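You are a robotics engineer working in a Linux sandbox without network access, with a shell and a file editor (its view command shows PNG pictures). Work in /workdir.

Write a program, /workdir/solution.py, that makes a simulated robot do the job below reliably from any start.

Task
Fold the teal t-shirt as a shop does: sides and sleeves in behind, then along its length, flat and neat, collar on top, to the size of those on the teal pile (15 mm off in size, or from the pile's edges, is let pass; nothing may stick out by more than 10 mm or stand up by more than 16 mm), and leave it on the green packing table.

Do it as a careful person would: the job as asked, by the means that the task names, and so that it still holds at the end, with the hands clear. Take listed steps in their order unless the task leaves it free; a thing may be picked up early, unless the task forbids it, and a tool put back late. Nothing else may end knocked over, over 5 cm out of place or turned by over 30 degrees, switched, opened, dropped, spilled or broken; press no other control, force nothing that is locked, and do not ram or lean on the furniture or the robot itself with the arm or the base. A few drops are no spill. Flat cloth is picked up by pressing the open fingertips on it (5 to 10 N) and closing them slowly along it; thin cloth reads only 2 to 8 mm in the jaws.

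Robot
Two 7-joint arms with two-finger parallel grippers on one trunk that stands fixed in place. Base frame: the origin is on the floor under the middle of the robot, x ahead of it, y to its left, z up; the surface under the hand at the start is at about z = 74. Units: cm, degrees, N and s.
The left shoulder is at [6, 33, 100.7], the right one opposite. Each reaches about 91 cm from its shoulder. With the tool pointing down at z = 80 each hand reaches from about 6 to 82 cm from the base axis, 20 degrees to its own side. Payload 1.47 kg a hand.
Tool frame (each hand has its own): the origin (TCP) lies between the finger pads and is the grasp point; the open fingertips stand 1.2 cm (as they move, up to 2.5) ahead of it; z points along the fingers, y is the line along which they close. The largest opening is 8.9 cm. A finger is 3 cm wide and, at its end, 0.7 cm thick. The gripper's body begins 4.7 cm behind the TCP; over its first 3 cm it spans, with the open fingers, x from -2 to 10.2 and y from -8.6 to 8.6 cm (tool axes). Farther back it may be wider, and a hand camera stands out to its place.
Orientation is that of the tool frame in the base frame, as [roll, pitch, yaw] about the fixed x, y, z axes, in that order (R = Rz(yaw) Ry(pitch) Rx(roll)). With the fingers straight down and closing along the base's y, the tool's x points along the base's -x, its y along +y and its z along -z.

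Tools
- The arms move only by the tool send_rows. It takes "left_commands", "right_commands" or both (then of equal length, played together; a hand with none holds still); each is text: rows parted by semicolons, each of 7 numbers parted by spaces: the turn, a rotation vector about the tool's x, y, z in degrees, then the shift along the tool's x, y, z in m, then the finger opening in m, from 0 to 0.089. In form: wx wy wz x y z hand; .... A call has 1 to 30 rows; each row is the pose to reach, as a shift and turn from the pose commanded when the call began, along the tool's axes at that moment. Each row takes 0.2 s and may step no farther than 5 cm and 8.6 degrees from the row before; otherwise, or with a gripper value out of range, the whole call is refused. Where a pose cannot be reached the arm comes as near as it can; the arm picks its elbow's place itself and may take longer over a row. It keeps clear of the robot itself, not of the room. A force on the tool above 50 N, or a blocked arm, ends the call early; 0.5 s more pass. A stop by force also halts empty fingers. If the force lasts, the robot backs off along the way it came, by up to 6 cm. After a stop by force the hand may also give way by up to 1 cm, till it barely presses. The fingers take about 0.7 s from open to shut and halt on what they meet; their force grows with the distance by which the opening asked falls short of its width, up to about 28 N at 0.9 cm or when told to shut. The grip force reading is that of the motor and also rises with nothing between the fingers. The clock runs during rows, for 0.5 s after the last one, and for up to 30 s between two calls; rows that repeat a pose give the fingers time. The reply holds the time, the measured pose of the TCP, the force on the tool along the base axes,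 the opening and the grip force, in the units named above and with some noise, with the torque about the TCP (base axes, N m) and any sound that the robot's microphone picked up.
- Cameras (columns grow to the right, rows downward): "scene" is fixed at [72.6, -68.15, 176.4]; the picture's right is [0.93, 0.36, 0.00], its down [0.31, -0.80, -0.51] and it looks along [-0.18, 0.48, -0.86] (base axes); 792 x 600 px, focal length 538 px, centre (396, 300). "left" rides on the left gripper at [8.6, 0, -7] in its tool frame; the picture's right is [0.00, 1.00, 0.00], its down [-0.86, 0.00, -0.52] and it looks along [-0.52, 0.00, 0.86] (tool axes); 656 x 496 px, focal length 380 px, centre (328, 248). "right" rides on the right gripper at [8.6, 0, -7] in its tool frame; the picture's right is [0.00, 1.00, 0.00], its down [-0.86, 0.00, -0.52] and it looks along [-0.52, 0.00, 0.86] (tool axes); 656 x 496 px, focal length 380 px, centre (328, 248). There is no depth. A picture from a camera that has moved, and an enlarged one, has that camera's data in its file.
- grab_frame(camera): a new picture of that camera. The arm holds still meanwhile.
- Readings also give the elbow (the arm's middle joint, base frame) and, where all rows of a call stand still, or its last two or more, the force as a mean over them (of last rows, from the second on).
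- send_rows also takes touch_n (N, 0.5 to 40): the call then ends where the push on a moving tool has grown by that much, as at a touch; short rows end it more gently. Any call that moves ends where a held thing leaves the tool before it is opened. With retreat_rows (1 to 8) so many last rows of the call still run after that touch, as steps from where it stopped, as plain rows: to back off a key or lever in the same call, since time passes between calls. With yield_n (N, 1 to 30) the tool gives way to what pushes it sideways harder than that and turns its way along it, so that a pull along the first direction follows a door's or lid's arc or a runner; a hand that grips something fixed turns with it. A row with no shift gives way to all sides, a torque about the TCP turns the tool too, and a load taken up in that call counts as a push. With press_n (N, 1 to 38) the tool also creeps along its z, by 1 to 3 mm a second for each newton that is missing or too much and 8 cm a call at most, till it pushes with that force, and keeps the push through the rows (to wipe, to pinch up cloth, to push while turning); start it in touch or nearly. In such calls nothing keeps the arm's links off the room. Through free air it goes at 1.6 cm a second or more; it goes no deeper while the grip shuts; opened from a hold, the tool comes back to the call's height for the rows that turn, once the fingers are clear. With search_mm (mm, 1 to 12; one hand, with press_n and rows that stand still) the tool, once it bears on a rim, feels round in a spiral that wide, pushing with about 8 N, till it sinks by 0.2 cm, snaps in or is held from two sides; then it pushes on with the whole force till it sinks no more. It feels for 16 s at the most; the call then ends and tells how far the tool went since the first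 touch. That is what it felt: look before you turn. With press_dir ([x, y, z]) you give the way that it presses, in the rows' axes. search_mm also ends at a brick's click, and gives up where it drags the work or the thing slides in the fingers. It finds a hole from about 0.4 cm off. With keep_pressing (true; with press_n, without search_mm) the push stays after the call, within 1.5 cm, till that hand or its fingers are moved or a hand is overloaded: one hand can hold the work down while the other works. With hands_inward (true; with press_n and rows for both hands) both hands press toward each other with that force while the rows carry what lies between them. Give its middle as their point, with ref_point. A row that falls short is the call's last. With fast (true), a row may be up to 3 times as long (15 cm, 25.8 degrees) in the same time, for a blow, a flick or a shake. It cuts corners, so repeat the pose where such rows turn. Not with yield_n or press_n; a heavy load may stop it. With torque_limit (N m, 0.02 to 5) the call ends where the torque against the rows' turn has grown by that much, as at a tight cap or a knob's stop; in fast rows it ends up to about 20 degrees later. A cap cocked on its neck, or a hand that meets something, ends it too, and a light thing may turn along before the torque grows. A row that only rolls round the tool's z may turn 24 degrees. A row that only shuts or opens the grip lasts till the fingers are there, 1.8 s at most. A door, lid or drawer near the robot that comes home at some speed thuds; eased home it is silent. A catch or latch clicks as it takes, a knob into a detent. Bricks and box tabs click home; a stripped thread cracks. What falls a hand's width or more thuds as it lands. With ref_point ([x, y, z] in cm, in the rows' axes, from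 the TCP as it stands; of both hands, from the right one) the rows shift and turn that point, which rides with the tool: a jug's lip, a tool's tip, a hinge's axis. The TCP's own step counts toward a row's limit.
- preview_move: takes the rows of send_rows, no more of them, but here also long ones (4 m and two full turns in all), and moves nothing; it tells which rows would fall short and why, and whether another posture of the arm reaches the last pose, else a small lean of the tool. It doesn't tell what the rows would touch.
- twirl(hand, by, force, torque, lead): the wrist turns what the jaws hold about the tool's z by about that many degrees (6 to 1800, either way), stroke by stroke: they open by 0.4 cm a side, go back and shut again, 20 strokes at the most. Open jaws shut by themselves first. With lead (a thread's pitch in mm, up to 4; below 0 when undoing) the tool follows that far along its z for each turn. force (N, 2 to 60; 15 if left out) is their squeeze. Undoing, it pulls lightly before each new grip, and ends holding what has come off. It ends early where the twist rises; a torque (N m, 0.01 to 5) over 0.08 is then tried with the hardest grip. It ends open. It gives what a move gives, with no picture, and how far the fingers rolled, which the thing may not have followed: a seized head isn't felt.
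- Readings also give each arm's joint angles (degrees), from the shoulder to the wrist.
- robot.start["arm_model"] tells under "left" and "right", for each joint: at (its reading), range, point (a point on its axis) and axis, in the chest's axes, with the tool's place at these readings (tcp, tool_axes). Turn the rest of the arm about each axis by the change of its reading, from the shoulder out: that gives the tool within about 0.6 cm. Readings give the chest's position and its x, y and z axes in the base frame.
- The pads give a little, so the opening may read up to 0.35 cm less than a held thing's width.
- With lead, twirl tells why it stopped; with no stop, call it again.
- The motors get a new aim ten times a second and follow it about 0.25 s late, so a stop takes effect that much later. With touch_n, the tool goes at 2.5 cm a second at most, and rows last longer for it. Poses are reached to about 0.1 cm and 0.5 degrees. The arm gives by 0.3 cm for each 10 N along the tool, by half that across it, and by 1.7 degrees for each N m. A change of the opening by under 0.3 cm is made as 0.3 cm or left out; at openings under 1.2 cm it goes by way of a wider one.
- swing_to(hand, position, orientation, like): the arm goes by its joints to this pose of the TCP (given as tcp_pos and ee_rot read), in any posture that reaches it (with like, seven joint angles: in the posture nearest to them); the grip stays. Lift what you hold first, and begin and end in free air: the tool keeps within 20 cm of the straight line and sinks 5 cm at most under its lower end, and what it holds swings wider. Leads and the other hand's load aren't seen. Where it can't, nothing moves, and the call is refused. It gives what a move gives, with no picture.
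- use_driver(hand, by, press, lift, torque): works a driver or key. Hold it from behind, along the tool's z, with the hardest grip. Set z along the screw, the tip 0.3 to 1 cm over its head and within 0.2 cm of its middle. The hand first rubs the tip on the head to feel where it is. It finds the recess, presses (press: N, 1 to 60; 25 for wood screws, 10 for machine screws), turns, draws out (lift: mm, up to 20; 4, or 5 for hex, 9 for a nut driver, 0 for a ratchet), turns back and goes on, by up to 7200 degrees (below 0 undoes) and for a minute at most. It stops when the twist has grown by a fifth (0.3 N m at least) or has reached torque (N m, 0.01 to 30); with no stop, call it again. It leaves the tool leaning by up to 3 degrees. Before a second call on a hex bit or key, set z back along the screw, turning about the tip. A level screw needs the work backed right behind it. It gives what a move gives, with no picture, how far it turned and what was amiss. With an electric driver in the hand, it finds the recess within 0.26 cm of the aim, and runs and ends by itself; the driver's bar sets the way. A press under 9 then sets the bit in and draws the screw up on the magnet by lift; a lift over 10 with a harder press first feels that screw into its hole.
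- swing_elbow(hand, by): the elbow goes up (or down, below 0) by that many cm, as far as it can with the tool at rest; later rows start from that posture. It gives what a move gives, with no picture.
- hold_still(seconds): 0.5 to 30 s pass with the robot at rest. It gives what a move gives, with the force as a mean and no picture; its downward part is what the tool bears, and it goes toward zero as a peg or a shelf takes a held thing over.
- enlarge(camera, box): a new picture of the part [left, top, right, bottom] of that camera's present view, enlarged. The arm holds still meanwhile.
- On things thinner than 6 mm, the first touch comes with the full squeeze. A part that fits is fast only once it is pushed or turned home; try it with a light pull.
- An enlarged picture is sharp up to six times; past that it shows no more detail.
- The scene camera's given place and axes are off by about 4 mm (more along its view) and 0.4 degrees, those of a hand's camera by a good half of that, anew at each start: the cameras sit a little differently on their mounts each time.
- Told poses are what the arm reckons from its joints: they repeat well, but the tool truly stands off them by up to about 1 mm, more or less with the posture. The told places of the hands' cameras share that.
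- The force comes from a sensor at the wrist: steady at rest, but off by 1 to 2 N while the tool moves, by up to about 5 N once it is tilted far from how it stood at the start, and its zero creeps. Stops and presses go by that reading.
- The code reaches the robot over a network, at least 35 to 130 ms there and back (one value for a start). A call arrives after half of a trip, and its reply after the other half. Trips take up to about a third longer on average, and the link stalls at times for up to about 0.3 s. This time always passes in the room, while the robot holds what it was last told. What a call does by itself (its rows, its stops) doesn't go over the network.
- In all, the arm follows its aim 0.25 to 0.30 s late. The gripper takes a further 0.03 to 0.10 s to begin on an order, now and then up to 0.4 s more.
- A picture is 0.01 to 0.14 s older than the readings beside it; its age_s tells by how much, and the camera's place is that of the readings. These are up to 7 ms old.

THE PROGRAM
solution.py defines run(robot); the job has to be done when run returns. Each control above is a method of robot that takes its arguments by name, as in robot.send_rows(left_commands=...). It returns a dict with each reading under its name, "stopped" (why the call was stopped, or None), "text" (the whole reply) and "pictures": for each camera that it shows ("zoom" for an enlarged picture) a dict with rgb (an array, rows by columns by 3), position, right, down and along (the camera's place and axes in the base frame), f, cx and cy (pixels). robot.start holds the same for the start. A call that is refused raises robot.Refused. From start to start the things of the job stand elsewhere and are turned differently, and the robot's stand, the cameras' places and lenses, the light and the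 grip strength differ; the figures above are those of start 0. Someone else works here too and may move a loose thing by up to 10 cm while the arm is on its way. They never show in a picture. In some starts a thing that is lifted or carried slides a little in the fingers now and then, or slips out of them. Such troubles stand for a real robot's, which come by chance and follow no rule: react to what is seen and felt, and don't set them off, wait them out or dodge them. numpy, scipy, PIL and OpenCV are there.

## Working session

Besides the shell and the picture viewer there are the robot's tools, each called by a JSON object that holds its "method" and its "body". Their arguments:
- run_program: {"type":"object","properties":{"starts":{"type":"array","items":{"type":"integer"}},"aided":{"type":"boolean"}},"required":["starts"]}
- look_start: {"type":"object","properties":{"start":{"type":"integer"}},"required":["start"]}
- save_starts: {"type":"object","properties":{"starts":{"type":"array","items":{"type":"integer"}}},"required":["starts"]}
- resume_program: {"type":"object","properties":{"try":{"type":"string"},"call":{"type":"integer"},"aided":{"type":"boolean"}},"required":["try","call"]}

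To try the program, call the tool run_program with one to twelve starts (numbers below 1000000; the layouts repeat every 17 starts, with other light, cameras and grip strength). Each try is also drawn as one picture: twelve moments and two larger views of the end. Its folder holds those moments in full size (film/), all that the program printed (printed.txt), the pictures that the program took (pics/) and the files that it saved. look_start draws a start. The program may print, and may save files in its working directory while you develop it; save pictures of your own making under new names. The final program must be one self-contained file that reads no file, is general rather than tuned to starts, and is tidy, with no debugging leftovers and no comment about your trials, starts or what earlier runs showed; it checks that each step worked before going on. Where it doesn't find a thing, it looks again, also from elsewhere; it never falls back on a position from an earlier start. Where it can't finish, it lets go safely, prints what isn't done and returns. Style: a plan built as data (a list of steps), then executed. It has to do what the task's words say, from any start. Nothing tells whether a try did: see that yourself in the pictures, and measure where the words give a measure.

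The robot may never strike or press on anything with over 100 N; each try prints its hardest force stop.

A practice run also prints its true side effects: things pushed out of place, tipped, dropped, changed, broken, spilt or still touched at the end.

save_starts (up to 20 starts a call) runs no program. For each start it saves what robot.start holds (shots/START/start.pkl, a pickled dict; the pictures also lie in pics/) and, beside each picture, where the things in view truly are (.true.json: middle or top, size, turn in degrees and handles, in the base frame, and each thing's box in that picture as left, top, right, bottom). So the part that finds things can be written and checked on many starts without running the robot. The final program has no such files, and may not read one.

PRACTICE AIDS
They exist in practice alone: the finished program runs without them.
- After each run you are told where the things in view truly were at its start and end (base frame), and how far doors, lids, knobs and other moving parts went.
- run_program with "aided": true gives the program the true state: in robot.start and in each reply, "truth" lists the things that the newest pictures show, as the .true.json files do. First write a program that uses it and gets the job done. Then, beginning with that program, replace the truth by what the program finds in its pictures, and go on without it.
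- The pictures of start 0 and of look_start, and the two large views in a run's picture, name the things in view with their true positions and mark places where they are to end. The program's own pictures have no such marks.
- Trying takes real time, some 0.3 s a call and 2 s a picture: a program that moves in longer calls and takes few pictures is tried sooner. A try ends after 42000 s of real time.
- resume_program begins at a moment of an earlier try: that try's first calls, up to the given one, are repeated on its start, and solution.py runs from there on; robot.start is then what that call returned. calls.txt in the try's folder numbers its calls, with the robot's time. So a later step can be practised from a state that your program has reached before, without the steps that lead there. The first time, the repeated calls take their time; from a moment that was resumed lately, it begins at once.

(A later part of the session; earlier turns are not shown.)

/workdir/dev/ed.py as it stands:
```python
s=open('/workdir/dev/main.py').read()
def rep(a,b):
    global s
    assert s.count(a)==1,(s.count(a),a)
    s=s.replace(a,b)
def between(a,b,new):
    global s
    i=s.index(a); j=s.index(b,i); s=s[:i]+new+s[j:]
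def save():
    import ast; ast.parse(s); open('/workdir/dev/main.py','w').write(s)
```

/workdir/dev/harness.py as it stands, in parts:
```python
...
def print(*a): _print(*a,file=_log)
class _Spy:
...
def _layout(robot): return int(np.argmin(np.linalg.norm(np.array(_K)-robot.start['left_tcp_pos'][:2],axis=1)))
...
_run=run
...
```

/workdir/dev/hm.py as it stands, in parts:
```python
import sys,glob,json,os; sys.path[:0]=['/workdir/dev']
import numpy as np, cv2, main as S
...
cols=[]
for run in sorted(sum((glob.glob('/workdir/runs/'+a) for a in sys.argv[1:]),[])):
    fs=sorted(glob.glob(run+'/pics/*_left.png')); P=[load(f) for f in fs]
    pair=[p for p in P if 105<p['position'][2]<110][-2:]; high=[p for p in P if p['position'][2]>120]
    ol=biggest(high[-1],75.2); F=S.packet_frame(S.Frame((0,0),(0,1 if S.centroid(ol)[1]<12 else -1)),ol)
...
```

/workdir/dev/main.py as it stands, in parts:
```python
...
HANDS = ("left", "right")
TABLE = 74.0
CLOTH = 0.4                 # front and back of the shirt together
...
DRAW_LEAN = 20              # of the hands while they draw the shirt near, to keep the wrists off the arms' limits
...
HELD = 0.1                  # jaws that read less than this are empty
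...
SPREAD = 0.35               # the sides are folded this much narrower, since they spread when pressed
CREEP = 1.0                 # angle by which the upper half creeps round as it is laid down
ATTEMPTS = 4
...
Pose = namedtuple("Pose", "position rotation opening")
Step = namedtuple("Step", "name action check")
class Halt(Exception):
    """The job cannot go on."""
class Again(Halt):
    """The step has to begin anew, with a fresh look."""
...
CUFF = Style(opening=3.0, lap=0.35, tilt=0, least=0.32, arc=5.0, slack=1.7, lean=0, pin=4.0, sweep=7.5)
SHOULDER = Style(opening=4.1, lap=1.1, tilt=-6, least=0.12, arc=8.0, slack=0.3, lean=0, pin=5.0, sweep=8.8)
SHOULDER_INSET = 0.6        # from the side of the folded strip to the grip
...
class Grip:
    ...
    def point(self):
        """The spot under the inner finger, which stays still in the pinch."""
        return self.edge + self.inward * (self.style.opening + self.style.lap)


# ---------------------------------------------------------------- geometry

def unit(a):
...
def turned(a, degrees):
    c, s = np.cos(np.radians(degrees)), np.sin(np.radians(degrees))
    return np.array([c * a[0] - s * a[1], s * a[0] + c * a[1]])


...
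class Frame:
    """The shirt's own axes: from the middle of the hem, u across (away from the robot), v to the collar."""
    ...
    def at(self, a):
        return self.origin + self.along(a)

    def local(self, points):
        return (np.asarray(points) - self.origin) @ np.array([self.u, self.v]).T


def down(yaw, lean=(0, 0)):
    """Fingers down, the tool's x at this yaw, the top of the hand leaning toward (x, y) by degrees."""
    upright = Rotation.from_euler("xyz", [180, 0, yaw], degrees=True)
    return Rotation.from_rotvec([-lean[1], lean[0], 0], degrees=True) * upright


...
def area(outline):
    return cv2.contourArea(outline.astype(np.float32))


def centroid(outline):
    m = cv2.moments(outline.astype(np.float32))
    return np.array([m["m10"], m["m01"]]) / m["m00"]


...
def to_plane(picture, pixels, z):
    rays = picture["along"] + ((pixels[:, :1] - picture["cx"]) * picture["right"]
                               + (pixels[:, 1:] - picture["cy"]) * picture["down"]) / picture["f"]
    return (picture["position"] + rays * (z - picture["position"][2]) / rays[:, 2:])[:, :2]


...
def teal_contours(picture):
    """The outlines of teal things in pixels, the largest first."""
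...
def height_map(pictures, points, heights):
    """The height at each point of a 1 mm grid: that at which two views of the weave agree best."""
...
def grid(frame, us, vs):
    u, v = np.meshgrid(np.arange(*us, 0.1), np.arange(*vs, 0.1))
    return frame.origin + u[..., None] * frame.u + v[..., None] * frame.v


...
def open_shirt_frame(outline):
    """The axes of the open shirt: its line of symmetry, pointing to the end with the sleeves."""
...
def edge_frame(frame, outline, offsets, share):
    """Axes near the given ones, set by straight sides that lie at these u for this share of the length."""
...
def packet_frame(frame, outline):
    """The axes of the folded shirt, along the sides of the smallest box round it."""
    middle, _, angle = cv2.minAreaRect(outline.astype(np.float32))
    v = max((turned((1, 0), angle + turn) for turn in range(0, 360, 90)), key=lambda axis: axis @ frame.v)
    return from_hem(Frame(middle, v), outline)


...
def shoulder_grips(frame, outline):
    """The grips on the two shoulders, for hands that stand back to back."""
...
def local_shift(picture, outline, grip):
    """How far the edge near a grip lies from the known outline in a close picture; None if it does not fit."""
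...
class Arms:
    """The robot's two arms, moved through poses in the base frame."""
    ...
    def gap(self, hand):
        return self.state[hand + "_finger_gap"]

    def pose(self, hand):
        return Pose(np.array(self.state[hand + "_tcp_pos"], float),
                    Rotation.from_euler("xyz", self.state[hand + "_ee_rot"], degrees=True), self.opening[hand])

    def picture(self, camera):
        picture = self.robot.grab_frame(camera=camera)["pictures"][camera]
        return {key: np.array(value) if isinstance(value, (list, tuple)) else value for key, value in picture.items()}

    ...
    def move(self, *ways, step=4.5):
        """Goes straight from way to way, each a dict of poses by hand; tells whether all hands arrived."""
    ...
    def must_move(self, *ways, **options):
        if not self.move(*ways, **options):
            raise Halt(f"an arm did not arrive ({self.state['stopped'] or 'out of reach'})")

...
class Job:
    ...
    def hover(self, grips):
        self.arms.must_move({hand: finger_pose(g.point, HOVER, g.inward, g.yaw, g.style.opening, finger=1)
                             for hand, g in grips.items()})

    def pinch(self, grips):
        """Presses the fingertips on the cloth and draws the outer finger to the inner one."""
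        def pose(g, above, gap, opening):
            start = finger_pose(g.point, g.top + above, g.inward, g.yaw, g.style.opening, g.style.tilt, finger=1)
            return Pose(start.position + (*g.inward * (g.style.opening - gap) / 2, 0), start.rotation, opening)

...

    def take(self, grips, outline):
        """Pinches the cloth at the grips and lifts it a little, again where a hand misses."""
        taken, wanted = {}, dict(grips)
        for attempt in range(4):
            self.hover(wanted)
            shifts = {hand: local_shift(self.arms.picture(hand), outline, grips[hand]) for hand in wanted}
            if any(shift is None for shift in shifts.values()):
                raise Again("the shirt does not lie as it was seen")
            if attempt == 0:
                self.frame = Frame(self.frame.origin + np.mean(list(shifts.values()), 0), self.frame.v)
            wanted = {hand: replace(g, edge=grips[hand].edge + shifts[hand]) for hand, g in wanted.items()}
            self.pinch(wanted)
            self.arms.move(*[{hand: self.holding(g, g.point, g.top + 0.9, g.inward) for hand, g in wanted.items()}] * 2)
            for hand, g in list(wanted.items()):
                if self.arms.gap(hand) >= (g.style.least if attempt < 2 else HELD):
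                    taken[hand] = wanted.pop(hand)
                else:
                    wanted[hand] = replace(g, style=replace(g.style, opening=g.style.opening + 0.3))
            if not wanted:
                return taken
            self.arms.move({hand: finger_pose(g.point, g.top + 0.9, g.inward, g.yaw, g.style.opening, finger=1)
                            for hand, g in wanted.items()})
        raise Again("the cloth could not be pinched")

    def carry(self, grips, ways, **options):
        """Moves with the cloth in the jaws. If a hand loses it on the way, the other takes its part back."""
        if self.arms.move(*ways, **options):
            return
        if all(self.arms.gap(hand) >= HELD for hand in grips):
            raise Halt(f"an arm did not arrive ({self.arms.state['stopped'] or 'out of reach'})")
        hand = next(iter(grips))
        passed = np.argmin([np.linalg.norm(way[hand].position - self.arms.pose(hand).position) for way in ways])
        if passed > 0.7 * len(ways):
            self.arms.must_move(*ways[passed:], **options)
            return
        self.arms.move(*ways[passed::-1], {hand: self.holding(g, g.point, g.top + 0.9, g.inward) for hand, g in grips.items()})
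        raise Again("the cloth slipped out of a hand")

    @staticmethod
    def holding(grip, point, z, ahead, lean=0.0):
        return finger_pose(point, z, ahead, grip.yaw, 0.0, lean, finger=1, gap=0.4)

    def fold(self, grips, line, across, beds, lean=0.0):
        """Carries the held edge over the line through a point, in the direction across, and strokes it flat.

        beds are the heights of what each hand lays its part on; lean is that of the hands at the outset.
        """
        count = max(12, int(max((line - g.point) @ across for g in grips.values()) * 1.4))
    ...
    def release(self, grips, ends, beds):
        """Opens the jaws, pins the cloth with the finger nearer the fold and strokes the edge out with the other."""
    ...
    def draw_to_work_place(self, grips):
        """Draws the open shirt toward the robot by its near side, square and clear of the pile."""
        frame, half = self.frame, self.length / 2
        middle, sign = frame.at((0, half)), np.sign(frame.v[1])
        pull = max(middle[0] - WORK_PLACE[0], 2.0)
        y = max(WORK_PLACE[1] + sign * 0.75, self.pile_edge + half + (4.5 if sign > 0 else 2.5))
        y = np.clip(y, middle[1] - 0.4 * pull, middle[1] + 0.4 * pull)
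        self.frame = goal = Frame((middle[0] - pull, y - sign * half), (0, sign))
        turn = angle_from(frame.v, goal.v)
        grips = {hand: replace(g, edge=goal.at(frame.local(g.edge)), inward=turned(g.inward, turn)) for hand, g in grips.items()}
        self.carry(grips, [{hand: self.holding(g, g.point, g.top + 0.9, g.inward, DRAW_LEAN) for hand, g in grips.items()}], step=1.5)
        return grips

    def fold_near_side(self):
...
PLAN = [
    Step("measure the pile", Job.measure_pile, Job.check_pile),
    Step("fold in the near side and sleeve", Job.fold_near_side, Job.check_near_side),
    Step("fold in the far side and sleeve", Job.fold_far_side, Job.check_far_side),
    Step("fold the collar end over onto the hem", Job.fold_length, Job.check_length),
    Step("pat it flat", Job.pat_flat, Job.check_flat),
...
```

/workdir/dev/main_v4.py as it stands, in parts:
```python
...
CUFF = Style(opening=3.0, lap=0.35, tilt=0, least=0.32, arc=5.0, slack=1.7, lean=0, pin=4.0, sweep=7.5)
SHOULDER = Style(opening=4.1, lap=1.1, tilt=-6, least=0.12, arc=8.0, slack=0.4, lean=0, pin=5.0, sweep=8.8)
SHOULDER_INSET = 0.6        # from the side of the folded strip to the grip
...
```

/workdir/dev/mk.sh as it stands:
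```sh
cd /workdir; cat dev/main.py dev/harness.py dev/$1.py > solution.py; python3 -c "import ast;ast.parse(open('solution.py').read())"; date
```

```bash
cd /workdir && cat > dev/ln.py <<'E'
import sys,glob,json,os; sys.path[:0]=['/workdir/dev']
import numpy as np, cv2, main as S
from PIL import Image
def load(f):
    p={k:np.array(v) if isinstance(v,list) else v for k,v in json.load(open(f[:-4]+'.json')).items()}; p['rgb']=np.array(Image.open(f).convert('RGB')); p['file']=f; return p
def biggest(p,z):
    os_=[S.to_plane(p,c,z) for c in S.teal_contours(p)]; return min(os_,key=lambda o:np.linalg.norm(S.centroid(o)-(41.5,12)))
for run in sorted(sum((glob.glob('/workdir/runs/'+a) for a in sys.argv[1:]),[])):
    fs=sorted(glob.glob(run+'/pics/*_left.png')+glob.glob(run+'/pics/*_right.png')); P=[load(f) for f in fs if '/000_' not in f]
    high=[p for p in P if p['position'][2]>120 and 'left' in p['file']]
    o0=biggest(high[0],74.35); F0=S.open_shirt_frame(o0); L0=F0.local(o0)[:,1].max()
    st=[p for p in high if 560<S.area(biggest(p,74.6))<800][-1]; o=biggest(st,74.5); F=S.edge_frame(S.Frame((0,0),(0,np.sign(F0.v[1]))),o,[-8.6,8.6],.87); L=F.local(o)[:,1].max()
    g=S.shoulder_grips(F,o); i=[k for k,p in enumerate(P) if p is st][0]; cl={('left' if 'left' in p['file'] else 'right'):p for p in P[i+1:i+3]}
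    sh=[S.local_shift(cl[h],o,g[h]) for h in S.HANDS]
    sh=[(np.round([s@F.u,s@F.v],2)).tolist() if s is not None else None for s in sh]
    res=[]
    for p in [p for p in high if S.area(biggest(p,75.4))<480][1:3]:
        ol=biggest(p,75.4); Fp=S.packet_frame(F,ol); l=F.local(ol); res.append((np.round([np.median(l[(abs(l[:,0])<6)&(l[:,1]<3),1]),np.median(l[(abs(l[:,0])<6)&(l[:,1]>13),1])],1)).tolist())
    print(os.path.basename(run),'N+' if F.v[1]>0 else 'N-',f'open {L0:.1f} strip {L:.1f} grip v',[round(F.local(g[h].edge)[1],1) for h in S.HANDS],'shift',sh,'hem,fold before/after pat',res)
E
python3 dev/ln.py '034_*'
```

```text
034_start2001 N+ open 40.1 strip 39.8 grip v [np.float64(38.6), np.float64(38.3)] shift [[0.4, 0.35], [-0.03, 0.17]] hem,fold before/after pat [[-0.0, 17.7], [0.0, 17.8]]
034_start2002 N- open 39.6 strip 39.0 grip v [np.float64(38.1), np.float64(37.2)] shift [[0.42, 0.2], [-0.16, 0.8]] hem,fold before/after pat [[-0.5, 17.7], [-0.4, 17.8]]
034_start2003 N- open 39.6 strip 38.9 grip v [np.float64(37.3), np.float64(37.5)] shift [[-0.19, 0.17], [0.2, 0.31]] hem,fold before/after pat [[-0.5, 17.7], [-0.5, 17.8]]
034_start2004 N- open 39.6 strip 39.0 grip v [np.float64(37.6), np.float64(37.2)] shift [[0.16, -0.15], [0.83, -0.08]] hem,fold before/after pat [[-0.2, 17.7], [-0.3, 17.9]]
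034_start2005 N+ open 40.2 strip 39.6 grip v [np.float64(37.7), np.float64(38.2)] shift [[-0.67, 0.07], [-0.52, -0.33]] hem,fold before/after pat [[0.1, 17.6], [0.1, 17.7]]
034_start2006 N- open 39.8 strip 39.5 grip v [np.float64(38.1), np.float64(37.8)] shift [[-0.06, 0.35], [-0.3, 0.26]] hem,fold before/after pat [[0.6, 17.7], [0.6, 17.9]]
034_start2007 N+ open 39.8 strip 39.4 grip v [np.float64(37.9), np.float64(37.9)] shift [[0.5, 0.04], [0.43, 0.01]] hem,fold before/after pat [[0.1, 17.6], [0.1, 17.9]]
034_start2008 N- open 39.6 strip 39.3 grip v [np.float64(37.8), np.float64(37.5)] shift [[-0.42, 0.13], [-0.12, 0.26]] hem,fold before/after pat [[0.2, 17.7], [0.3, 17.9]]
034_start2009 N+ open 40.0 strip 39.7 grip v [np.float64(38.1), np.float64(38.2)] shift [[0.61, 0.12], [0.31, -0.56]] hem,fold before/after pat [[0.0, 17.5], [-0.0, 17.9]]
034_start2010 N- open 39.9 strip 39.4 grip v [np.float64(37.8), np.float64(37.6)] shift [[-0.05, -0.03], [0.38, 0.02]] hem,fold before/after pat [[0.2, 17.7], [0.2, 18.0]]
034_start2011 N+ open 40.2 strip 40.0 grip v [np.float64(38.1), np.float64(38.5)] shift [[-0.24, -0.29], [-0.44, 0.01]] hem,fold before/after pat [[-0.1, 17.9], [-0.1, 18.1]]
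034_start2012 N+ open 39.8 strip 39.4 grip v [np.float64(38.1), np.float64(37.9)] shift [[0.18, -0.02], [-0.26, 0.09]] hem,fold before/after pat [[-0.6, 17.6], [-0.6, 17.9]]
```

```bash
cd /workdir && cp dev/main.py dev/main_v6.py && cat > /tmp/p.py <<'E'
exec(open('/workdir/dev/ed.py').read())
rep("CREEP = 1.0                 #","CREEP = 0.5                 #")
rep("arc=8.0, slack=0.3,","arc=8.0, slack=0.4,")
between("    def take(self, grips, outline):","    @staticmethod\n    def holding",'''    def take(self, grips, outline):
        """Pinches the cloth at the grips and lifts it a little, again where a hand misses."""
        taken, wanted = {}, dict(grips)
        for attempt in range(ATTEMPTS):
            self.hover(wanted)
            shifts = {hand: local_shift(self.arms.picture(hand), outline, grips[hand]) for hand in wanted}
            if any(shift is None for shift in shifts.values()):
                self.lay_back(taken)
                raise Again("the shirt does not lie as it was seen")
            if attempt == 0:
                self.frame = Frame(self.frame.origin + np.mean(list(shifts.values()), 0), self.frame.v)
            wanted = {hand: replace(g, edge=grips[hand].edge + shifts[hand]) for hand, g in wanted.items()}
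            self.pinch(wanted)
            self.arms.move(*[self.lifted(wanted)] * 2)
            for hand, g in list(wanted.items()):
                if self.arms.gap(hand) >= (g.style.least if attempt < 2 else HELD):
                    taken[hand] = wanted.pop(hand)
            if not wanted:
                return taken
            self.lay_back(wanted)
            wanted = {hand: g.styled(opening=g.style.opening + 0.3) for hand, g in wanted.items()}
        self.lay_back(taken)
        raise Again("the cloth could not be pinched")

    def lay_back(self, grips):
        """Lets go of the cloth where it was taken and strokes the pinch out of it."""
        if grips:
            self.release({hand: g.styled(lean=0, pin=1.6, sweep=g.style.opening + g.style.lap + 2.5)
                          for hand, g in grips.items()},
                         {hand: (g.point, -g.inward) for hand, g in grips.items()},
                         {hand: g.top for hand, g in grips.items()})

    def carry(self, grips, ways, **options):
        """Moves with the cloth in the jaws. If a hand loses it on the way, the other takes its part back."""
        if self.arms.move(*ways, **options):
            return
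        if all(self.arms.gap(hand) >= HELD for hand in grips):
            raise Halt(f"an arm did not arrive ({self.arms.state['stopped'] or 'out of reach'})")
        hand = next(iter(grips))
        passed = np.argmin([np.linalg.norm(way[hand].position - self.arms.pose(hand).position) for way in ways])
        if passed > 0.7 * len(ways):
            self.arms.must_move(*ways[passed:], **options)
            return
        self.arms.move(*ways[passed::-1], self.lifted(grips))
        self.lay_back({hand: g for hand, g in grips.items() if self.arms.gap(hand) >= HELD})
        raise Again("the cloth slipped out of a hand")

    def lifted(self, grips, lean=0.0):
        """The poses with the pinched cloth just off the table."""
        return {hand: self.holding(g, g.point, g.top + 0.9, g.inward, lean) for hand, g in grips.items()}

''')
rep('''        return self.edge + self.inward * (self.style.opening + self.style.lap)
''','''        return self.edge + self.inward * (self.style.opening + self.style.lap)

    def styled(self, **changes):
        return replace(self, style=replace(self.style, **changes))
''')
rep('''        grips = {hand: replace(g, edge=goal.at(frame.local(g.edge)), inward=turned(g.inward, turn)) for hand, g in grips.items()}
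        self.carry(grips, [{hand: self.holding(g, g.point, g.top + 0.9, g.inward, DRAW_LEAN) for hand, g in grips.items()}], step=1.5)
''','''        grips = {hand: replace(g, edge=goal.at(frame.local(g.edge)), inward=turned(g.inward, turn))
                 for hand, g in grips.items()}
        self.carry(grips, [self.lifted(grips, DRAW_LEAN)], step=1.5)
''')
save()
E
python3 /tmp/p.py && awk 'length>120{print FILENAME": "NR": "$0}' dev/main.py
```

```text
dev/main.py: 331:     grips = [Grip(frame.at(edge * flip), frame.along(inward * flip), style, 90, TABLE + CLOTH) for edge, inward, style in parts]
dev/main.py: 419:             misses = [np.linalg.norm(self.pose(hand).position - track[part[-1]].position) for hand, track in tracks.items()]
dev/main.py: 473:         near = np.linalg.norm(here.position - pose.position) < 14 and (here.rotation.inv() * pose.rotation).magnitude() < 0.2
dev/main.py: 666:         heights = height_map(pictures[:2], grid(Frame(middle, (0, 1)), (-5, 5), (-5, 5)), TABLE + np.arange(0, 12, 0.15))
dev/main.py: 714:             self.fold(grips, self.frame.at((-self.half_width, 0)), self.frame.u, dict.fromkeys(grips, TABLE + CLOTH), lean)
dev/main.py: 742:         self.arms.must_move({"right": Pose(np.array([*grips["right"].point - (3, 0), 92]), down(180), SHOULDER.opening)})
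dev/main.py: 744:         self.fold(grips, self.frame.at((0, length / 2)), turned(-self.frame.v, -CREEP), dict.fromkeys(grips, TABLE + 3 * CLOTH))
```

```bash
cd /workdir && cat > /tmp/p.py <<'E'
exec(open('/workdir/dev/ed.py').read())
rep('''style, 90, TABLE + CLOTH) for edge, inward, style in parts]''','''style, 90, TABLE + CLOTH)
             for edge, inward, style in parts]''')
rep('''            misses = [np.linalg.norm(self.pose(hand).position - track[part[-1]].position) for hand, track in tracks.items()]
            if self.state["stopped"] or max(misses) > 1.0:''','''            miss = max(np.linalg.norm(self.pose(hand).position - tracks[hand][part[-1]].position) for hand in tracks)
            if self.state["stopped"] or miss > 1.0:''')
rep('''        near = np.linalg.norm(here.position - pose.position) < 14 and (here.rotation.inv() * pose.rotation).magnitude() < 0.2
''','''        near = (np.linalg.norm(here.position - pose.position) < 14
                and (here.rotation.inv() * pose.rotation).magnitude() < 0.2)
''')
rep('''        heights = height_map(pictures[:2], grid(Frame(middle, (0, 1)), (-5, 5), (-5, 5)), TABLE + np.arange(0, 12, 0.15))
''','''        points = grid(Frame(middle, (0, 1)), (-5, 5), (-5, 5))
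        heights = height_map(pictures[:2], points, TABLE + np.arange(0, 12, 0.15))
''')
rep('''            self.fold(grips, self.frame.at((-self.half_width, 0)), self.frame.u, dict.fromkeys(grips, TABLE + CLOTH), lean)
''','''            beds = dict.fromkeys(grips, TABLE + CLOTH)
            self.fold(grips, self.frame.at((-self.half_width, 0)), self.frame.u, beds, lean)
''')
rep('''        self.arms.must_move({"right": Pose(np.array([*grips["right"].point - (3, 0), 92]), down(180), SHOULDER.opening)})
''','''        x, y = grips["right"].point
        self.arms.must_move({"right": Pose(np.array([x - 3, y, 92]), down(180), SHOULDER.opening)})
''')
rep('''        self.fold(grips, self.frame.at((0, length / 2)), turned(-self.frame.v, -CREEP), dict.fromkeys(grips, TABLE + 3 * CLOTH))
''','''        beds = dict.fromkeys(grips, TABLE + 3 * CLOTH)
        self.fold(grips, self.frame.at((0, length / 2)), turned(-self.frame.v, -CREEP), beds)
''')
save()
E
python3 /tmp/p.py && awk 'length>120{print FILENAME": "NR": "$0}' dev/main.py
cat > dev/e21.py <<'E'
# fault injection: (step, part, kind, share)
_F={0:('fold_far_side','cuff','miss'),1:('fold_far_side','cuff','nofit'),2:('fold_near_side','hem','miss'),3:('fold_length','left','miss'),
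    4:('fold_length','right','nofit'),5:('fold_far_side','cuff','slip',.3),6:('fold_far_side','hem','slip',.55),7:('fold_length','left','slip',.3),
    8:('fold_length','right','slip',.6),9:('fold_near_side','cuff','slip',.55),10:('fold_near_side','hem','drag',.5),11:('fold_near_side','cuff','nofit')}
def _in(name):
    import sys; f=sys._getframe()
    while f:
        if f.f_code.co_name==name: return f
        f=f.f_back
def _which(grips,part):
    if part in HANDS: return part
    return [h for h,g in grips.items() if (g.style.arc==CUFF.arc)==(part=='cuff')][0]
def run(robot):
    k=_layout(robot); F=_F[k]; print('layout',k,F); no=lambda j:None; st={'armed':True,'nofit':False}
    _gap=Arms.gap
    def gap(self,hand):
        import sys; f=sys._getframe(1)
        if st['armed'] and F[2] in('miss','nofit') and f.f_code.co_name=='take' and _in(F[0]) and hand==_which(f.f_locals['grips'],F[1]):
            st['armed']=False; st['nofit']=F[2]=='nofit'; print('NOTE forced miss',hand); return 0.
        return _gap(self,hand)
    Arms.gap=gap
    global local_shift
    ls=local_shift
    def local_shift(p,o,g):
        s=ls(p,o,g)
        if st['nofit']: st['nofit']=False; return None
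        return s
    _move=Arms.move
    def move(self,*ways,**o):
        import sys; f=sys._getframe(1)
        if st['armed'] and F[2] in('slip','drag') and f.f_code.co_name=='carry' and _in(F[0]) and bool(_in('draw_to_work_place'))==(F[2]=='drag'):
            st['armed']=False; h=_which(f.f_locals['grips'],F[1]); print('NOTE forced slip',h)
            if F[2]=='drag': _move(self,{x:p._replace(position=(p.position+self.pose(x).position)/2) for x,p in ways[0].items()},**o)
            else: _move(self,*ways[:int(len(ways)*F[3])],**o)
            p=self.pose(h); up=p._replace(position=p.position+(0,0,2.5),opening=2.0)
            _move(self,*[{h:p._replace(opening=2.0)}]*3,{h:up},{h:up},*[{h:up._replace(opening=0.)}]*3); print('NOTE gap',_gap(self,h))
            return False
        return _move(self,*ways,**o)
    Arms.move=move
    PLAN.insert(3,Step('s',_strip,no)); PLAN.insert(6,Step('e',_end,no))
    _run(_Spy(robot))
E
bash dev/mk.sh e21
```

```text
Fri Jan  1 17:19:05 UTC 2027
```

{"method": "run_program", "body": {"starts": [0,1,2,3,4,5,6,7,8,9,10,11], "aided": true}}

```text
start 0: the program ran to its end; ended at 147 s after 102 calls; force stops 0; side effects: none; picture: runs/035_start0/film.png
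truly, at the start (base frame, cm): green packing table top [52.5, 8.0, 74.0], turned 90.0 degrees; teal t-shirt middle [47.7, 12.5, 74.2], its own corners (two of the hem, then the upper outer ends) [[34.4, 34.2, 74.2], [64.4, 31.7, 74.3], [69.8, 0.5, 74.3], [23.9, 4.4, 74.3]], the middle of its top edge [46.1, -5.4, 74.2], 100% lying open; folded teal t-shirt middle [37.1, -25.9, 77.0], turned -77.0 degrees; folded teal t-shirt middle [37.5, -25.0, 75.0], turned -80.0 degrees; yellow polishing cloth middle [68.5, 55.1, 76.3], its own corners [[65.3, 56.3, 74.7], [66.2, 48.7, 74.1], [70.3, 59.1, 78.3], [73.0, 68.9, 73.7]], 22% lying open
truly, at the end (base frame, cm): green packing table top [52.5, 8.0, 74.0], turned 90.0 degrees; teal t-shirt middle [41.8, 20.8, 75.0], its own corners (two of the hem, then the upper outer ends) [[37.1, 31.6, 75.2], [44.9, 30.8, 75.7], [37.0, 21.2, 75.0], [45.8, 22.1, 75.4]], the middle of its top edge [41.5, 29.3, 74.6], 29% lying open; folded teal t-shirt middle [37.1, -25.9, 77.0], turned -77.0 degrees; folded teal t-shirt middle [37.5, -25.0, 75.0], turned -80.0 degrees; white laundry tub middle [68.3, -32.9, 78.2], turned -95.0 degrees

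start 1: the program ran to its end; ended at 131 s after 91 calls; force stops 0; side effects: none; picture: runs/035_start1/film.png
truly, at the start (base frame, cm): green packing table top [52.5, 8.0, 74.0], turned 90.0 degrees; teal t-shirt middle [47.7, 13.5, 74.2], its own corners (two of the hem, then the upper outer ends) [[63.5, -6.4, 74.2], [33.5, -7.6, 74.3], [24.3, 22.7, 74.3], [70.3, 24.5, 74.3]], the middle of its top edge [47.0, 31.5, 74.2], 100% lying open; folded teal t-shirt middle [36.7, -23.6, 77.0], turned -89.0 degrees; folded teal t-shirt middle [37.3, -23.1, 75.0], turned -91.0 degrees; white laundry tub middle [63.9, -28.4, 78.2], turned -85.0 degrees; yellow polishing cloth middle [68.5, 55.1, 76.3], its own corners [[65.3, 56.3, 74.7], [66.2, 48.7, 74.1], [70.3, 59.1, 78.3], [73.0, 68.9, 73.7]], 22% lying open
truly, at the end (base frame, cm): green packing table top [52.5, 8.0, 74.0], turned 90.0 degrees; teal t-shirt middle [41.7, 3.5, 75.0], its own corners (two of the hem, then the upper outer ends) [[44.7, -7.0, 75.5], [36.6, -6.8, 75.3], [45.9, 3.2, 75.4], [37.8, 0.5, 74.6]], the middle of its top edge [41.4, -4.6, 74.6], 30% lying open; folded teal t-shirt middle [36.7, -23.6, 77.0], turned -89.0 degrees; folded teal t-shirt middle [37.3, -23.1, 75.0], turned -91.0 degrees; white laundry tub middle [63.9, -28.4, 78.2], turned -85.0 degrees

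start 2: the program ran to its end; ended at 148 s after 102 calls; force stops 0; side effects: none; picture: runs/035_start2/film.png
truly, at the start (base frame, cm): green packing table top [52.4, 8.0, 74.0], turned 90.0 degrees; teal t-shirt middle [47.7, 12.6, 74.2], its own corners (two of the hem, then the upper outer ends) [[31.3, 31.9, 74.2], [61.3, 34.0, 74.3], [71.4, 4.0, 74.3], [25.5, 0.8, 74.3]], the middle of its top edge [49.0, -5.4, 74.2], 100% lying open; folded teal t-shirt middle [35.6, -23.6, 77.0], turned -99.0 degrees; folded teal t-shirt middle [36.0, -23.2, 75.0], turned -102.0 degrees; yellow polishing cloth middle [68.5, 55.1, 76.3], its own corners [[65.3, 56.4, 74.7], [66.2, 48.8, 74.1], [70.3, 59.1, 78.3], [73.0, 69.0, 73.7]], 22% lying open; white laundry tub middle [65.3, -27.5, 78.2], turned -96.0 degrees
truly, at the end (base frame, cm): green packing table top [52.4, 8.0, 74.0], turned 90.0 degrees; teal t-shirt middle [41.2, 21.2, 75.0], its own corners (two of the hem, then the upper outer ends) [[38.5, 31.5, 75.1], [43.5, 31.1, 75.7], [36.4, 23.0, 74.9], [45.1, 22.9, 75.7]], the middle of its top edge [41.1, 29.7, 74.8], 27% lying open; folded teal t-shirt middle [35.6, -23.6, 77.0], turned -99.0 degrees; folded teal t-shirt middle [36.0, -23.2, 75.0], turned -102.0 degrees; white laundry tub middle [65.3, -27.5, 78.2], turned -96.0 degrees

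start 3: the program ran to its end; ended at 154 s after 107 calls; force stops 0; side effects: none; picture: runs/035_start3/film.png
truly, at the start (base frame, cm): green packing table top [57.4, 8.0, 74.0], turned 90.0 degrees; teal t-shirt middle [52.7, 13.5, 74.2], its own corners (two of the hem, then the upper outer ends) [[66.6, -7.9, 74.2], [36.5, -6.1, 74.3], [30.3, 25.0, 74.3], [76.3, 22.3, 74.3]], the middle of its top edge [53.8, 31.5, 74.2], 100% lying open; folded teal t-shirt middle [42.0, -23.2, 77.0], turned -92.0 degrees; folded teal t-shirt middle [42.5, -22.7, 75.0], turned -95.0 degrees; yellow polishing cloth middle [73.5, 55.2, 76.3], its own corners [[70.3, 56.4, 74.7], [71.2, 48.8, 74.1], [75.3, 59.2, 78.3], [78.0, 69.0, 73.7]], 22% lying open
truly, at the end (base frame, cm): green packing table top [57.4, 8.0, 74.0], turned 90.0 degrees; teal t-shirt middle [41.6, 3.5, 75.0], its own corners (two of the hem, then the upper outer ends) [[45.2, -6.8, 75.5], [37.0, -6.9, 75.7], [45.3, 3.0, 76.1], [44.3, 2.8, 74.5]], the middle of its top edge [40.9, -4.8, 74.6], 31% lying open; folded teal t-shirt middle [42.0, -23.2, 77.0], turned -92.0 degrees; folded teal t-shirt middle [42.5, -22.7, 75.0], turned -95.0 degrees; white laundry tub middle [72.2, -31.5, 78.2], turned -91.0 degrees

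start 4: the program ran to its end; ended at 168 s after 116 calls; force stops 0; side effects: none; picture: runs/035_start4/film.png
truly, at the start (base frame, cm): green packing table top [52.4, 8.0, 74.0], turned 90.0 degrees; teal t-shirt middle [47.7, 12.6, 74.2], its own corners (two of the hem, then the upper outer ends) [[33.2, 33.5, 74.2], [63.3, 32.6, 74.3], [70.4, 1.7, 74.3], [24.4, 3.1, 74.3]], the middle of its top edge [47.1, -5.5, 74.2], 100% lying open; folded teal t-shirt middle [35.7, -23.9, 77.0], turned -91.0 degrees; folded teal t-shirt middle [36.2, -23.4, 75.0], turned -94.0 degrees; yellow polishing cloth middle [68.5, 55.1, 76.3], its own corners [[65.3, 56.4, 74.7], [66.2, 48.8, 74.1], [70.3, 59.1, 78.3], [73.0, 69.0, 73.7]], 22% lying open; white laundry tub middle [66.5, -27.5, 78.2], turned -76.0 degrees
truly, at the end (base frame, cm): green packing table top [52.4, 8.0, 74.0], turned 90.0 degrees; teal t-shirt middle [41.5, 21.2, 75.0], its own corners (two of the hem, then the upper outer ends) [[37.0, 31.0, 75.2], [44.0, 30.4, 75.5], [36.9, 24.1, 74.9], [45.5, 23.4, 75.5]], the middle of its top edge [41.9, 29.8, 74.6], 29% lying open; folded teal t-shirt middle [35.7, -23.9, 77.0], turned -91.0 degrees; folded teal t-shirt middle [36.2, -23.4, 75.0], turned -94.0 degrees; white laundry tub middle [66.5, -27.5, 78.2], turned -76.0 degrees

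start 5: the program ran to its end; ended at 167 s after 113 calls; force stops 0; side effects: none; picture: runs/035_start5/film.png
truly, at the start (base frame, cm): green packing table top [52.4, 8.0, 74.0], turned 90.0 degrees; teal t-shirt middle [47.7, 13.5, 74.2], its own corners (two of the hem, then the upper outer ends) [[61.5, -7.9, 74.2], [31.5, -6.1, 74.3], [25.3, 25.0, 74.3], [71.3, 22.2, 74.3]], the middle of its top edge [48.8, 31.5, 74.2], 100% lying open; folded teal t-shirt middle [36.9, -24.3, 77.0], turned -83.0 degrees; folded teal t-shirt middle [37.4, -23.4, 75.0], turned -85.0 degrees; yellow polishing cloth middle [68.5, 55.1, 76.3], its own corners [[65.3, 56.4, 74.7], [66.2, 48.8, 74.1], [70.3, 59.1, 78.3], [73.0, 69.0, 73.7]], 22% lying open; white laundry tub middle [66.3, -25.9, 78.2], turned -84.0 degrees
truly, at the end (base frame, cm): green packing table top [52.4, 8.0, 74.0], turned 90.0 degrees; teal t-shirt middle [42.3, 3.5, 74.9], its own corners (two of the hem, then the upper outer ends) [[45.9, -7.5, 75.2], [37.6, -7.2, 75.2], [46.6, 2.7, 75.6], [37.7, 2.9, 74.9]], the middle of its top edge [43.1, -4.4, 74.6], 30% lying open; folded teal t-shirt middle [36.9, -24.3, 77.0], turned -83.0 degrees; folded teal t-shirt middle [37.4, -23.4, 75.0], turned -85.0 degrees; white laundry tub middle [66.3, -25.9, 78.2], turned -84.0 degrees

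start 6: the program ran to its end; ended at 178 s after 113 calls; force stops 0; side effects: none; picture: runs/035_start6/film.png
truly, at the start (base frame, cm): green packing table top [52.4, 8.0, 74.0], turned 90.0 degrees; teal t-shirt middle [47.7, 13.5, 74.2], its own corners (two of the hem, then the upper outer ends) [[63.6, -6.3, 74.2], [33.5, -7.6, 74.3], [24.2, 22.6, 74.3], [70.2, 24.6, 74.3]], the middle of its top edge [46.9, 31.5, 74.2], 100% lying open; folded teal t-shirt middle [39.7, -23.3, 77.0], turned -85.0 degrees; folded teal t-shirt middle [40.3, -22.7, 75.0], turned -88.0 degrees
truly, at the end (base frame, cm): green packing table top [52.4, 8.0, 74.0], turned 90.0 degrees; teal t-shirt middle [41.9, 3.1, 75.0], its own corners (two of the hem, then the upper outer ends) [[45.5, -7.5, 75.0], [37.2, -8.2, 75.5], [46.3, 2.4, 76.0], [45.2, 4.8, 75.2]], the middle of its top edge [42.9, -5.0, 74.6], 30% lying open; folded teal t-shirt middle [39.7, -23.3, 77.0], turned -85.0 degrees; folded teal t-shirt middle [40.3, -22.7, 75.0], turned -88.0 degrees; white laundry tub middle [68.3, -29.2, 78.2], turned -91.0 degrees

start 7: the program ran to its end; ended at 126 s after 84 calls; force stops 0; side effects: none; picture: runs/035_start7/film.png
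truly, at the start (base frame, cm): green packing table top [52.5, 8.0, 74.0], turned 90.0 degrees; teal t-shirt middle [47.7, 13.5, 74.2], its own corners (two of the hem, then the upper outer ends) [[62.6, -7.1, 74.2], [32.5, -6.9, 74.3], [24.7, 23.8, 74.3], [70.8, 23.4, 74.3]], the middle of its top edge [47.8, 31.5, 74.2], 100% lying open; folded teal t-shirt middle [33.8, -23.4, 77.0], turned -88.0 degrees; folded teal t-shirt middle [34.4, -22.9, 75.0], turned -90.0 degrees; white laundry tub middle [71.0, -24.7, 78.2], turned -90.0 degrees
truly, at the end (base frame, cm): green packing table top [52.5, 8.0, 74.0], turned 90.0 degrees; teal t-shirt middle [40.8, 12.3, 74.9], its own corners (two of the hem, then the upper outer ends) [[43.9, -7.0, 75.4], [37.4, -6.8, 75.1], [45.6, 21.8, 75.8], [36.9, 18.4, 75.8]], the middle of its top edge [36.9, 22.2, 74.2], 48% lying open; yellow polishing cloth middle [68.5, 55.1, 76.3], its own corners [[65.3, 56.3, 74.7], [66.2, 48.7, 74.1], [70.3, 59.1, 78.3], [73.0, 68.9, 73.7]], 22% lying open

start 8: the program ran to its end; ended at 177 s after 115 calls; force stops 0; side effects: none; picture: runs/035_start8/film.png
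truly, at the start (base frame, cm): green packing table top [52.4, 8.0, 74.0], turned 90.0 degrees; teal t-shirt middle [47.7, 12.6, 74.2], its own corners (two of the hem, then the upper outer ends) [[32.9, 33.2, 74.2], [63.0, 32.8, 74.3], [70.6, 2.1, 74.3], [24.5, 2.7, 74.3]], the middle of its top edge [47.5, -5.5, 74.2], 100% lying open; folded teal t-shirt middle [36.7, -23.5, 77.0], turned -104.0 degrees; white laundry tub middle [65.0, -31.7, 78.2], turned -87.0 degrees; yellow polishing cloth middle [68.5, 55.1, 76.3], its own corners [[65.3, 56.4, 74.7], [66.2, 48.8, 74.1], [70.3, 59.1, 78.3], [73.0, 69.0, 73.7]], 22% lying open
truly, at the end (base frame, cm): green packing table top [52.4, 8.0, 74.0], turned 90.0 degrees; teal t-shirt middle [42.8, 23.7, 75.0], its own corners (two of the hem, then the upper outer ends) [[35.6, 31.9, 75.1], [44.4, 32.5, 75.0], [40.5, 25.0, 74.5], [46.4, 25.7, 75.4]], the middle of its top edge [43.6, 31.5, 75.2], 29% lying open; folded teal t-shirt middle [36.7, -23.5, 77.0], turned -104.0 degrees; folded teal t-shirt middle [37.1, -23.1, 75.0], turned -106.0 degrees; white laundry tub middle [65.0, -31.7, 78.2], turned -87.0 degrees

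start 9: the program ran to its end; ended at 201 s after 132 calls; force stops 0; side effects: none; picture: runs/035_start9/film.png
truly, at the start (base frame, cm): green packing table top [57.5, 8.0, 74.0], turned 90.0 degrees; teal t-shirt middle [52.7, 12.5, 74.2], its own corners (two of the hem, then the upper outer ends) [[39.5, 34.3, 74.2], [69.5, 31.6, 74.3], [74.7, 0.3, 74.3], [28.8, 4.5, 74.3]], the middle of its top edge [51.0, -5.4, 74.2], 100% lying open; folded teal t-shirt middle [44.0, -23.9, 77.0], turned -84.0 degrees; folded teal t-shirt middle [44.6, -23.1, 75.0], turned -87.0 degrees
truly, at the end (base frame, cm): green packing table top [57.5, 8.0, 74.0], turned 90.0 degrees; teal t-shirt middle [35.8, 20.6, 74.9], its own corners (two of the hem, then the upper outer ends) [[27.8, 31.0, 74.2], [34.2, 30.9, 75.7], [28.7, 23.5, 74.7], [34.8, 18.2, 75.1]], the middle of its top edge [37.4, 28.7, 75.0], 31% lying open; folded teal t-shirt middle [44.0, -23.9, 77.0], turned -84.0 degrees; folded teal t-shirt middle [44.6, -23.1, 75.0], turned -87.0 degrees; white laundry tub middle [72.5, -25.7, 78.2], turned -99.0 degrees

start 10: the program ran to its end; ended at 37 s after 26 calls; force stops 0; side effects: none; picture: runs/035_start10/film.png
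truly, at the start (base frame, cm): green packing table top [52.5, 8.0, 74.0], turned 90.0 degrees; teal t-shirt middle [47.7, 13.5, 74.2], its own corners (two of the hem, then the upper outer ends) [[64.4, -5.7, 74.2], [34.3, -8.2, 74.3], [23.9, 21.7, 74.3], [69.8, 25.5, 74.3]], the middle of its top edge [46.2, 31.4, 74.2], 100% lying open; folded teal t-shirt middle [37.0, -26.3, 77.0], turned -84.0 degrees; folded teal t-shirt middle [37.6, -25.5, 75.0], turned -86.0 degrees; white laundry tub middle [67.2, -28.2, 78.2], turned -82.0 degrees
truly, at the end (base frame, cm): green packing table top [52.5, 8.0, 74.0], turned 90.0 degrees; teal t-shirt middle [41.8, 14.0, 74.3], its own corners (two of the hem, then the upper outer ends) [[57.7, -5.7, 74.2], [28.2, -6.7, 74.3], [19.4, 23.0, 74.1], [64.3, 25.0, 74.3]], the middle of its top edge [40.9, 31.7, 74.2], 100% lying open; folded teal t-shirt middle [37.0, -26.3, 77.0], turned -84.0 degrees; folded teal t-shirt middle [37.6, -25.5, 75.0], turned -86.0 degrees

start 11: the program ran to its end; ended at 48 s after 39 calls; force stops 0; side effects: none; picture: runs/035_start11/film.png
truly, at the start (base frame, cm): green packing table top [57.5, 3.0, 74.0], turned 90.0 degrees; teal t-shirt middle [52.7, 8.5, 74.2], its own corners (two of the hem, then the upper outer ends) [[67.3, -12.4, 74.2], [37.2, -11.7, 74.3], [29.9, 19.1, 74.3], [76.0, 18.1, 74.3]], the middle of its top edge [53.1, 26.5, 74.2], 100% lying open; folded teal t-shirt middle [40.4, -28.4, 77.0], turned -87.0 degrees; folded teal t-shirt middle [41.0, -27.8, 75.0], turned -89.0 degrees; yellow polishing cloth middle [73.5, 50.1, 76.3], its own corners [[70.3, 51.3, 74.7], [71.2, 43.7, 74.1], [75.3, 54.1, 78.3], [78.0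, 63.9, 73.7]], 22% lying open
truly, at the end (base frame, cm): green packing table top [57.5, 3.0, 74.0], turned 90.0 degrees; teal t-shirt middle [52.5, 8.4, 74.2], its own corners (two of the hem, then the upper outer ends) [[67.2, -12.3, 74.2], [37.3, -11.7, 74.3], [30.0, 18.9, 74.3], [75.6, 18.3, 74.3]], the middle of its top edge [52.6, 26.3, 74.2], 100% lying open; folded teal t-shirt middle [40.4, -28.4, 77.0], turned -87.0 degrees; folded teal t-shirt middle [41.0, -27.8, 75.0], turned -89.0 degrees; yellow polishing cloth middle [73.5, 50.1, 76.3], its own corners [[70.3, 51.3, 74.7], [71.2, 43.7, 74.1], [75.3, 54.1, 78.3], [78.0, 63.9, 73.7]], 22% lying open; white laundry tub middle [73.8, -35.2, 78.2], turned -86.0 degrees
```

```bash
cd /workdir && cp dev/main.py solution.py; for k in 0 1 2 3 4 5 6 7 8 9 10 11; do echo "== $k"; grep -E "^layout|NOTE|Looking|Stopped|STOP|shirt meas|shift None|folded" runs/035_start$k/log.txt | tr '\n' '|' | cut -c1-600; echo; done; python3 dev/show.py end '035*'; python3 dev/show.py strip '035*'; ls -t pics | head
```

```text
== 0
layout 0 ('fold_far_side', 'cuff', 'miss')|NOTE forced miss right|The shirt measures 17.5 x 19.1 cm; it sticks out by 0.5 cm at most.|The shirt is folded.|

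== 1
layout 1 ('fold_far_side', 'cuff', 'nofit')|NOTE forced miss left|Looking again: the shirt does not lie as it was seen.|#90 release<_rl2 t=129.1 real=1631 STOP stopped in row 2 (left hand): the held thing left the tool; the commanded pose is now the measured one|Stopped: an arm did not arrive (stopped in row 2 (left hand): the held thing left the tool; the commanded pose is now the measured one). Not done: fold the collar end over onto the hem; pat it flat; e; leave it at the pile's size, with the hands clear.|

== 2
layout 2 ('fold_near_side', 'hem', 'miss')|NOTE forced miss left|The shirt measures 17.0 x 18.9 cm; it sticks out by 0.6 cm at most.|The shirt is folded.|

== 3
layout 3 ('fold_length', 'left', 'miss')|NOTE forced miss left|The shirt measures 18.0 x 18.9 cm; it sticks out by 0.3 cm at most.|The shirt is folded.|

== 4
layout 4 ('fold_length', 'right', 'nofit')|NOTE forced miss right|Looking again: the shirt does not lie as it was seen.|The shirt measures 17.7 x 18.5 cm; it sticks out by 0.5 cm at most.|The shirt is folded.|

== 5
layout 5 ('fold_far_side', 'cuff', 'slip', 0.3)|NOTE forced slip left|NOTE gap 0.0|Looking again: the cloth slipped out of a hand.|The shirt measures 17.9 x 19.5 cm; it sticks out by 0.6 cm at most.|The shirt is folded.|

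== 6
layout 6 ('fold_far_side', 'hem', 'slip', 0.55)|NOTE forced slip right|NOTE gap 0.0|Looking again: the cloth slipped out of a hand.|The shirt measures 17.7 x 19.6 cm; it sticks out by 0.9 cm at most.|The shirt is folded.|

== 7
layout 7 ('fold_length', 'left', 'slip', 0.3)|NOTE forced slip left|NOTE gap 0.0|Looking again: the cloth slipped out of a hand.|Stopped: an arm did not arrive (out of reach). Not done: fold the collar end over onto the hem; pat it flat; e; leave it at the pile's size, with the hands clear.|

== 8
layout 8 ('fold_length', 'right', 'slip', 0.6)|NOTE forced slip right|NOTE gap 0.0|Looking again: the cloth slipped out of a hand.|The shirt measures 18.8 x 17.1 cm; it sticks out by 0.7 cm at most.|The shirt is folded.|

== 9
layout 9 ('fold_near_side', 'cuff', 'slip', 0.55)|NOTE forced slip right|NOTE gap 0.0|Looking again: the cloth slipped out of a hand.|Looking again: a part of the near side still lies out.|The shirt measures 18.0 x 19.8 cm; it sticks out by 1.0 cm at most.|Stopped: the shirt is folded, but not as neatly to size as asked. Not done: leave it at the pile's size, with the hands clear.|

== 10
layout 10 ('fold_near_side', 'hem', 'drag', 0.5)|NOTE forced slip right|NOTE gap 0.0|Stopped: an arm did not arrive (out of reach). Not done: fold in the near side and sleeve; fold in the far side and sleeve; s; fold the collar end over onto the hem; pat it flat; e; leave it at the pile's size, with the hands clear.|

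== 11
layout 11 ('fold_near_side', 'cuff', 'nofit')|NOTE forced miss left|Looking again: the shirt does not lie as it was seen.|Stopped: the left arm finds no way. Not done: fold in the near side and sleeve; fold in the far side and sleeve; s; fold the collar end over onto the hem; pat it flat; e; leave it at the pile's size, with the hands clear.|

strip.png
end.png
m.png
hm.png
pre.png
s.png
r.png
m2.png
m1.png
m0.png
```

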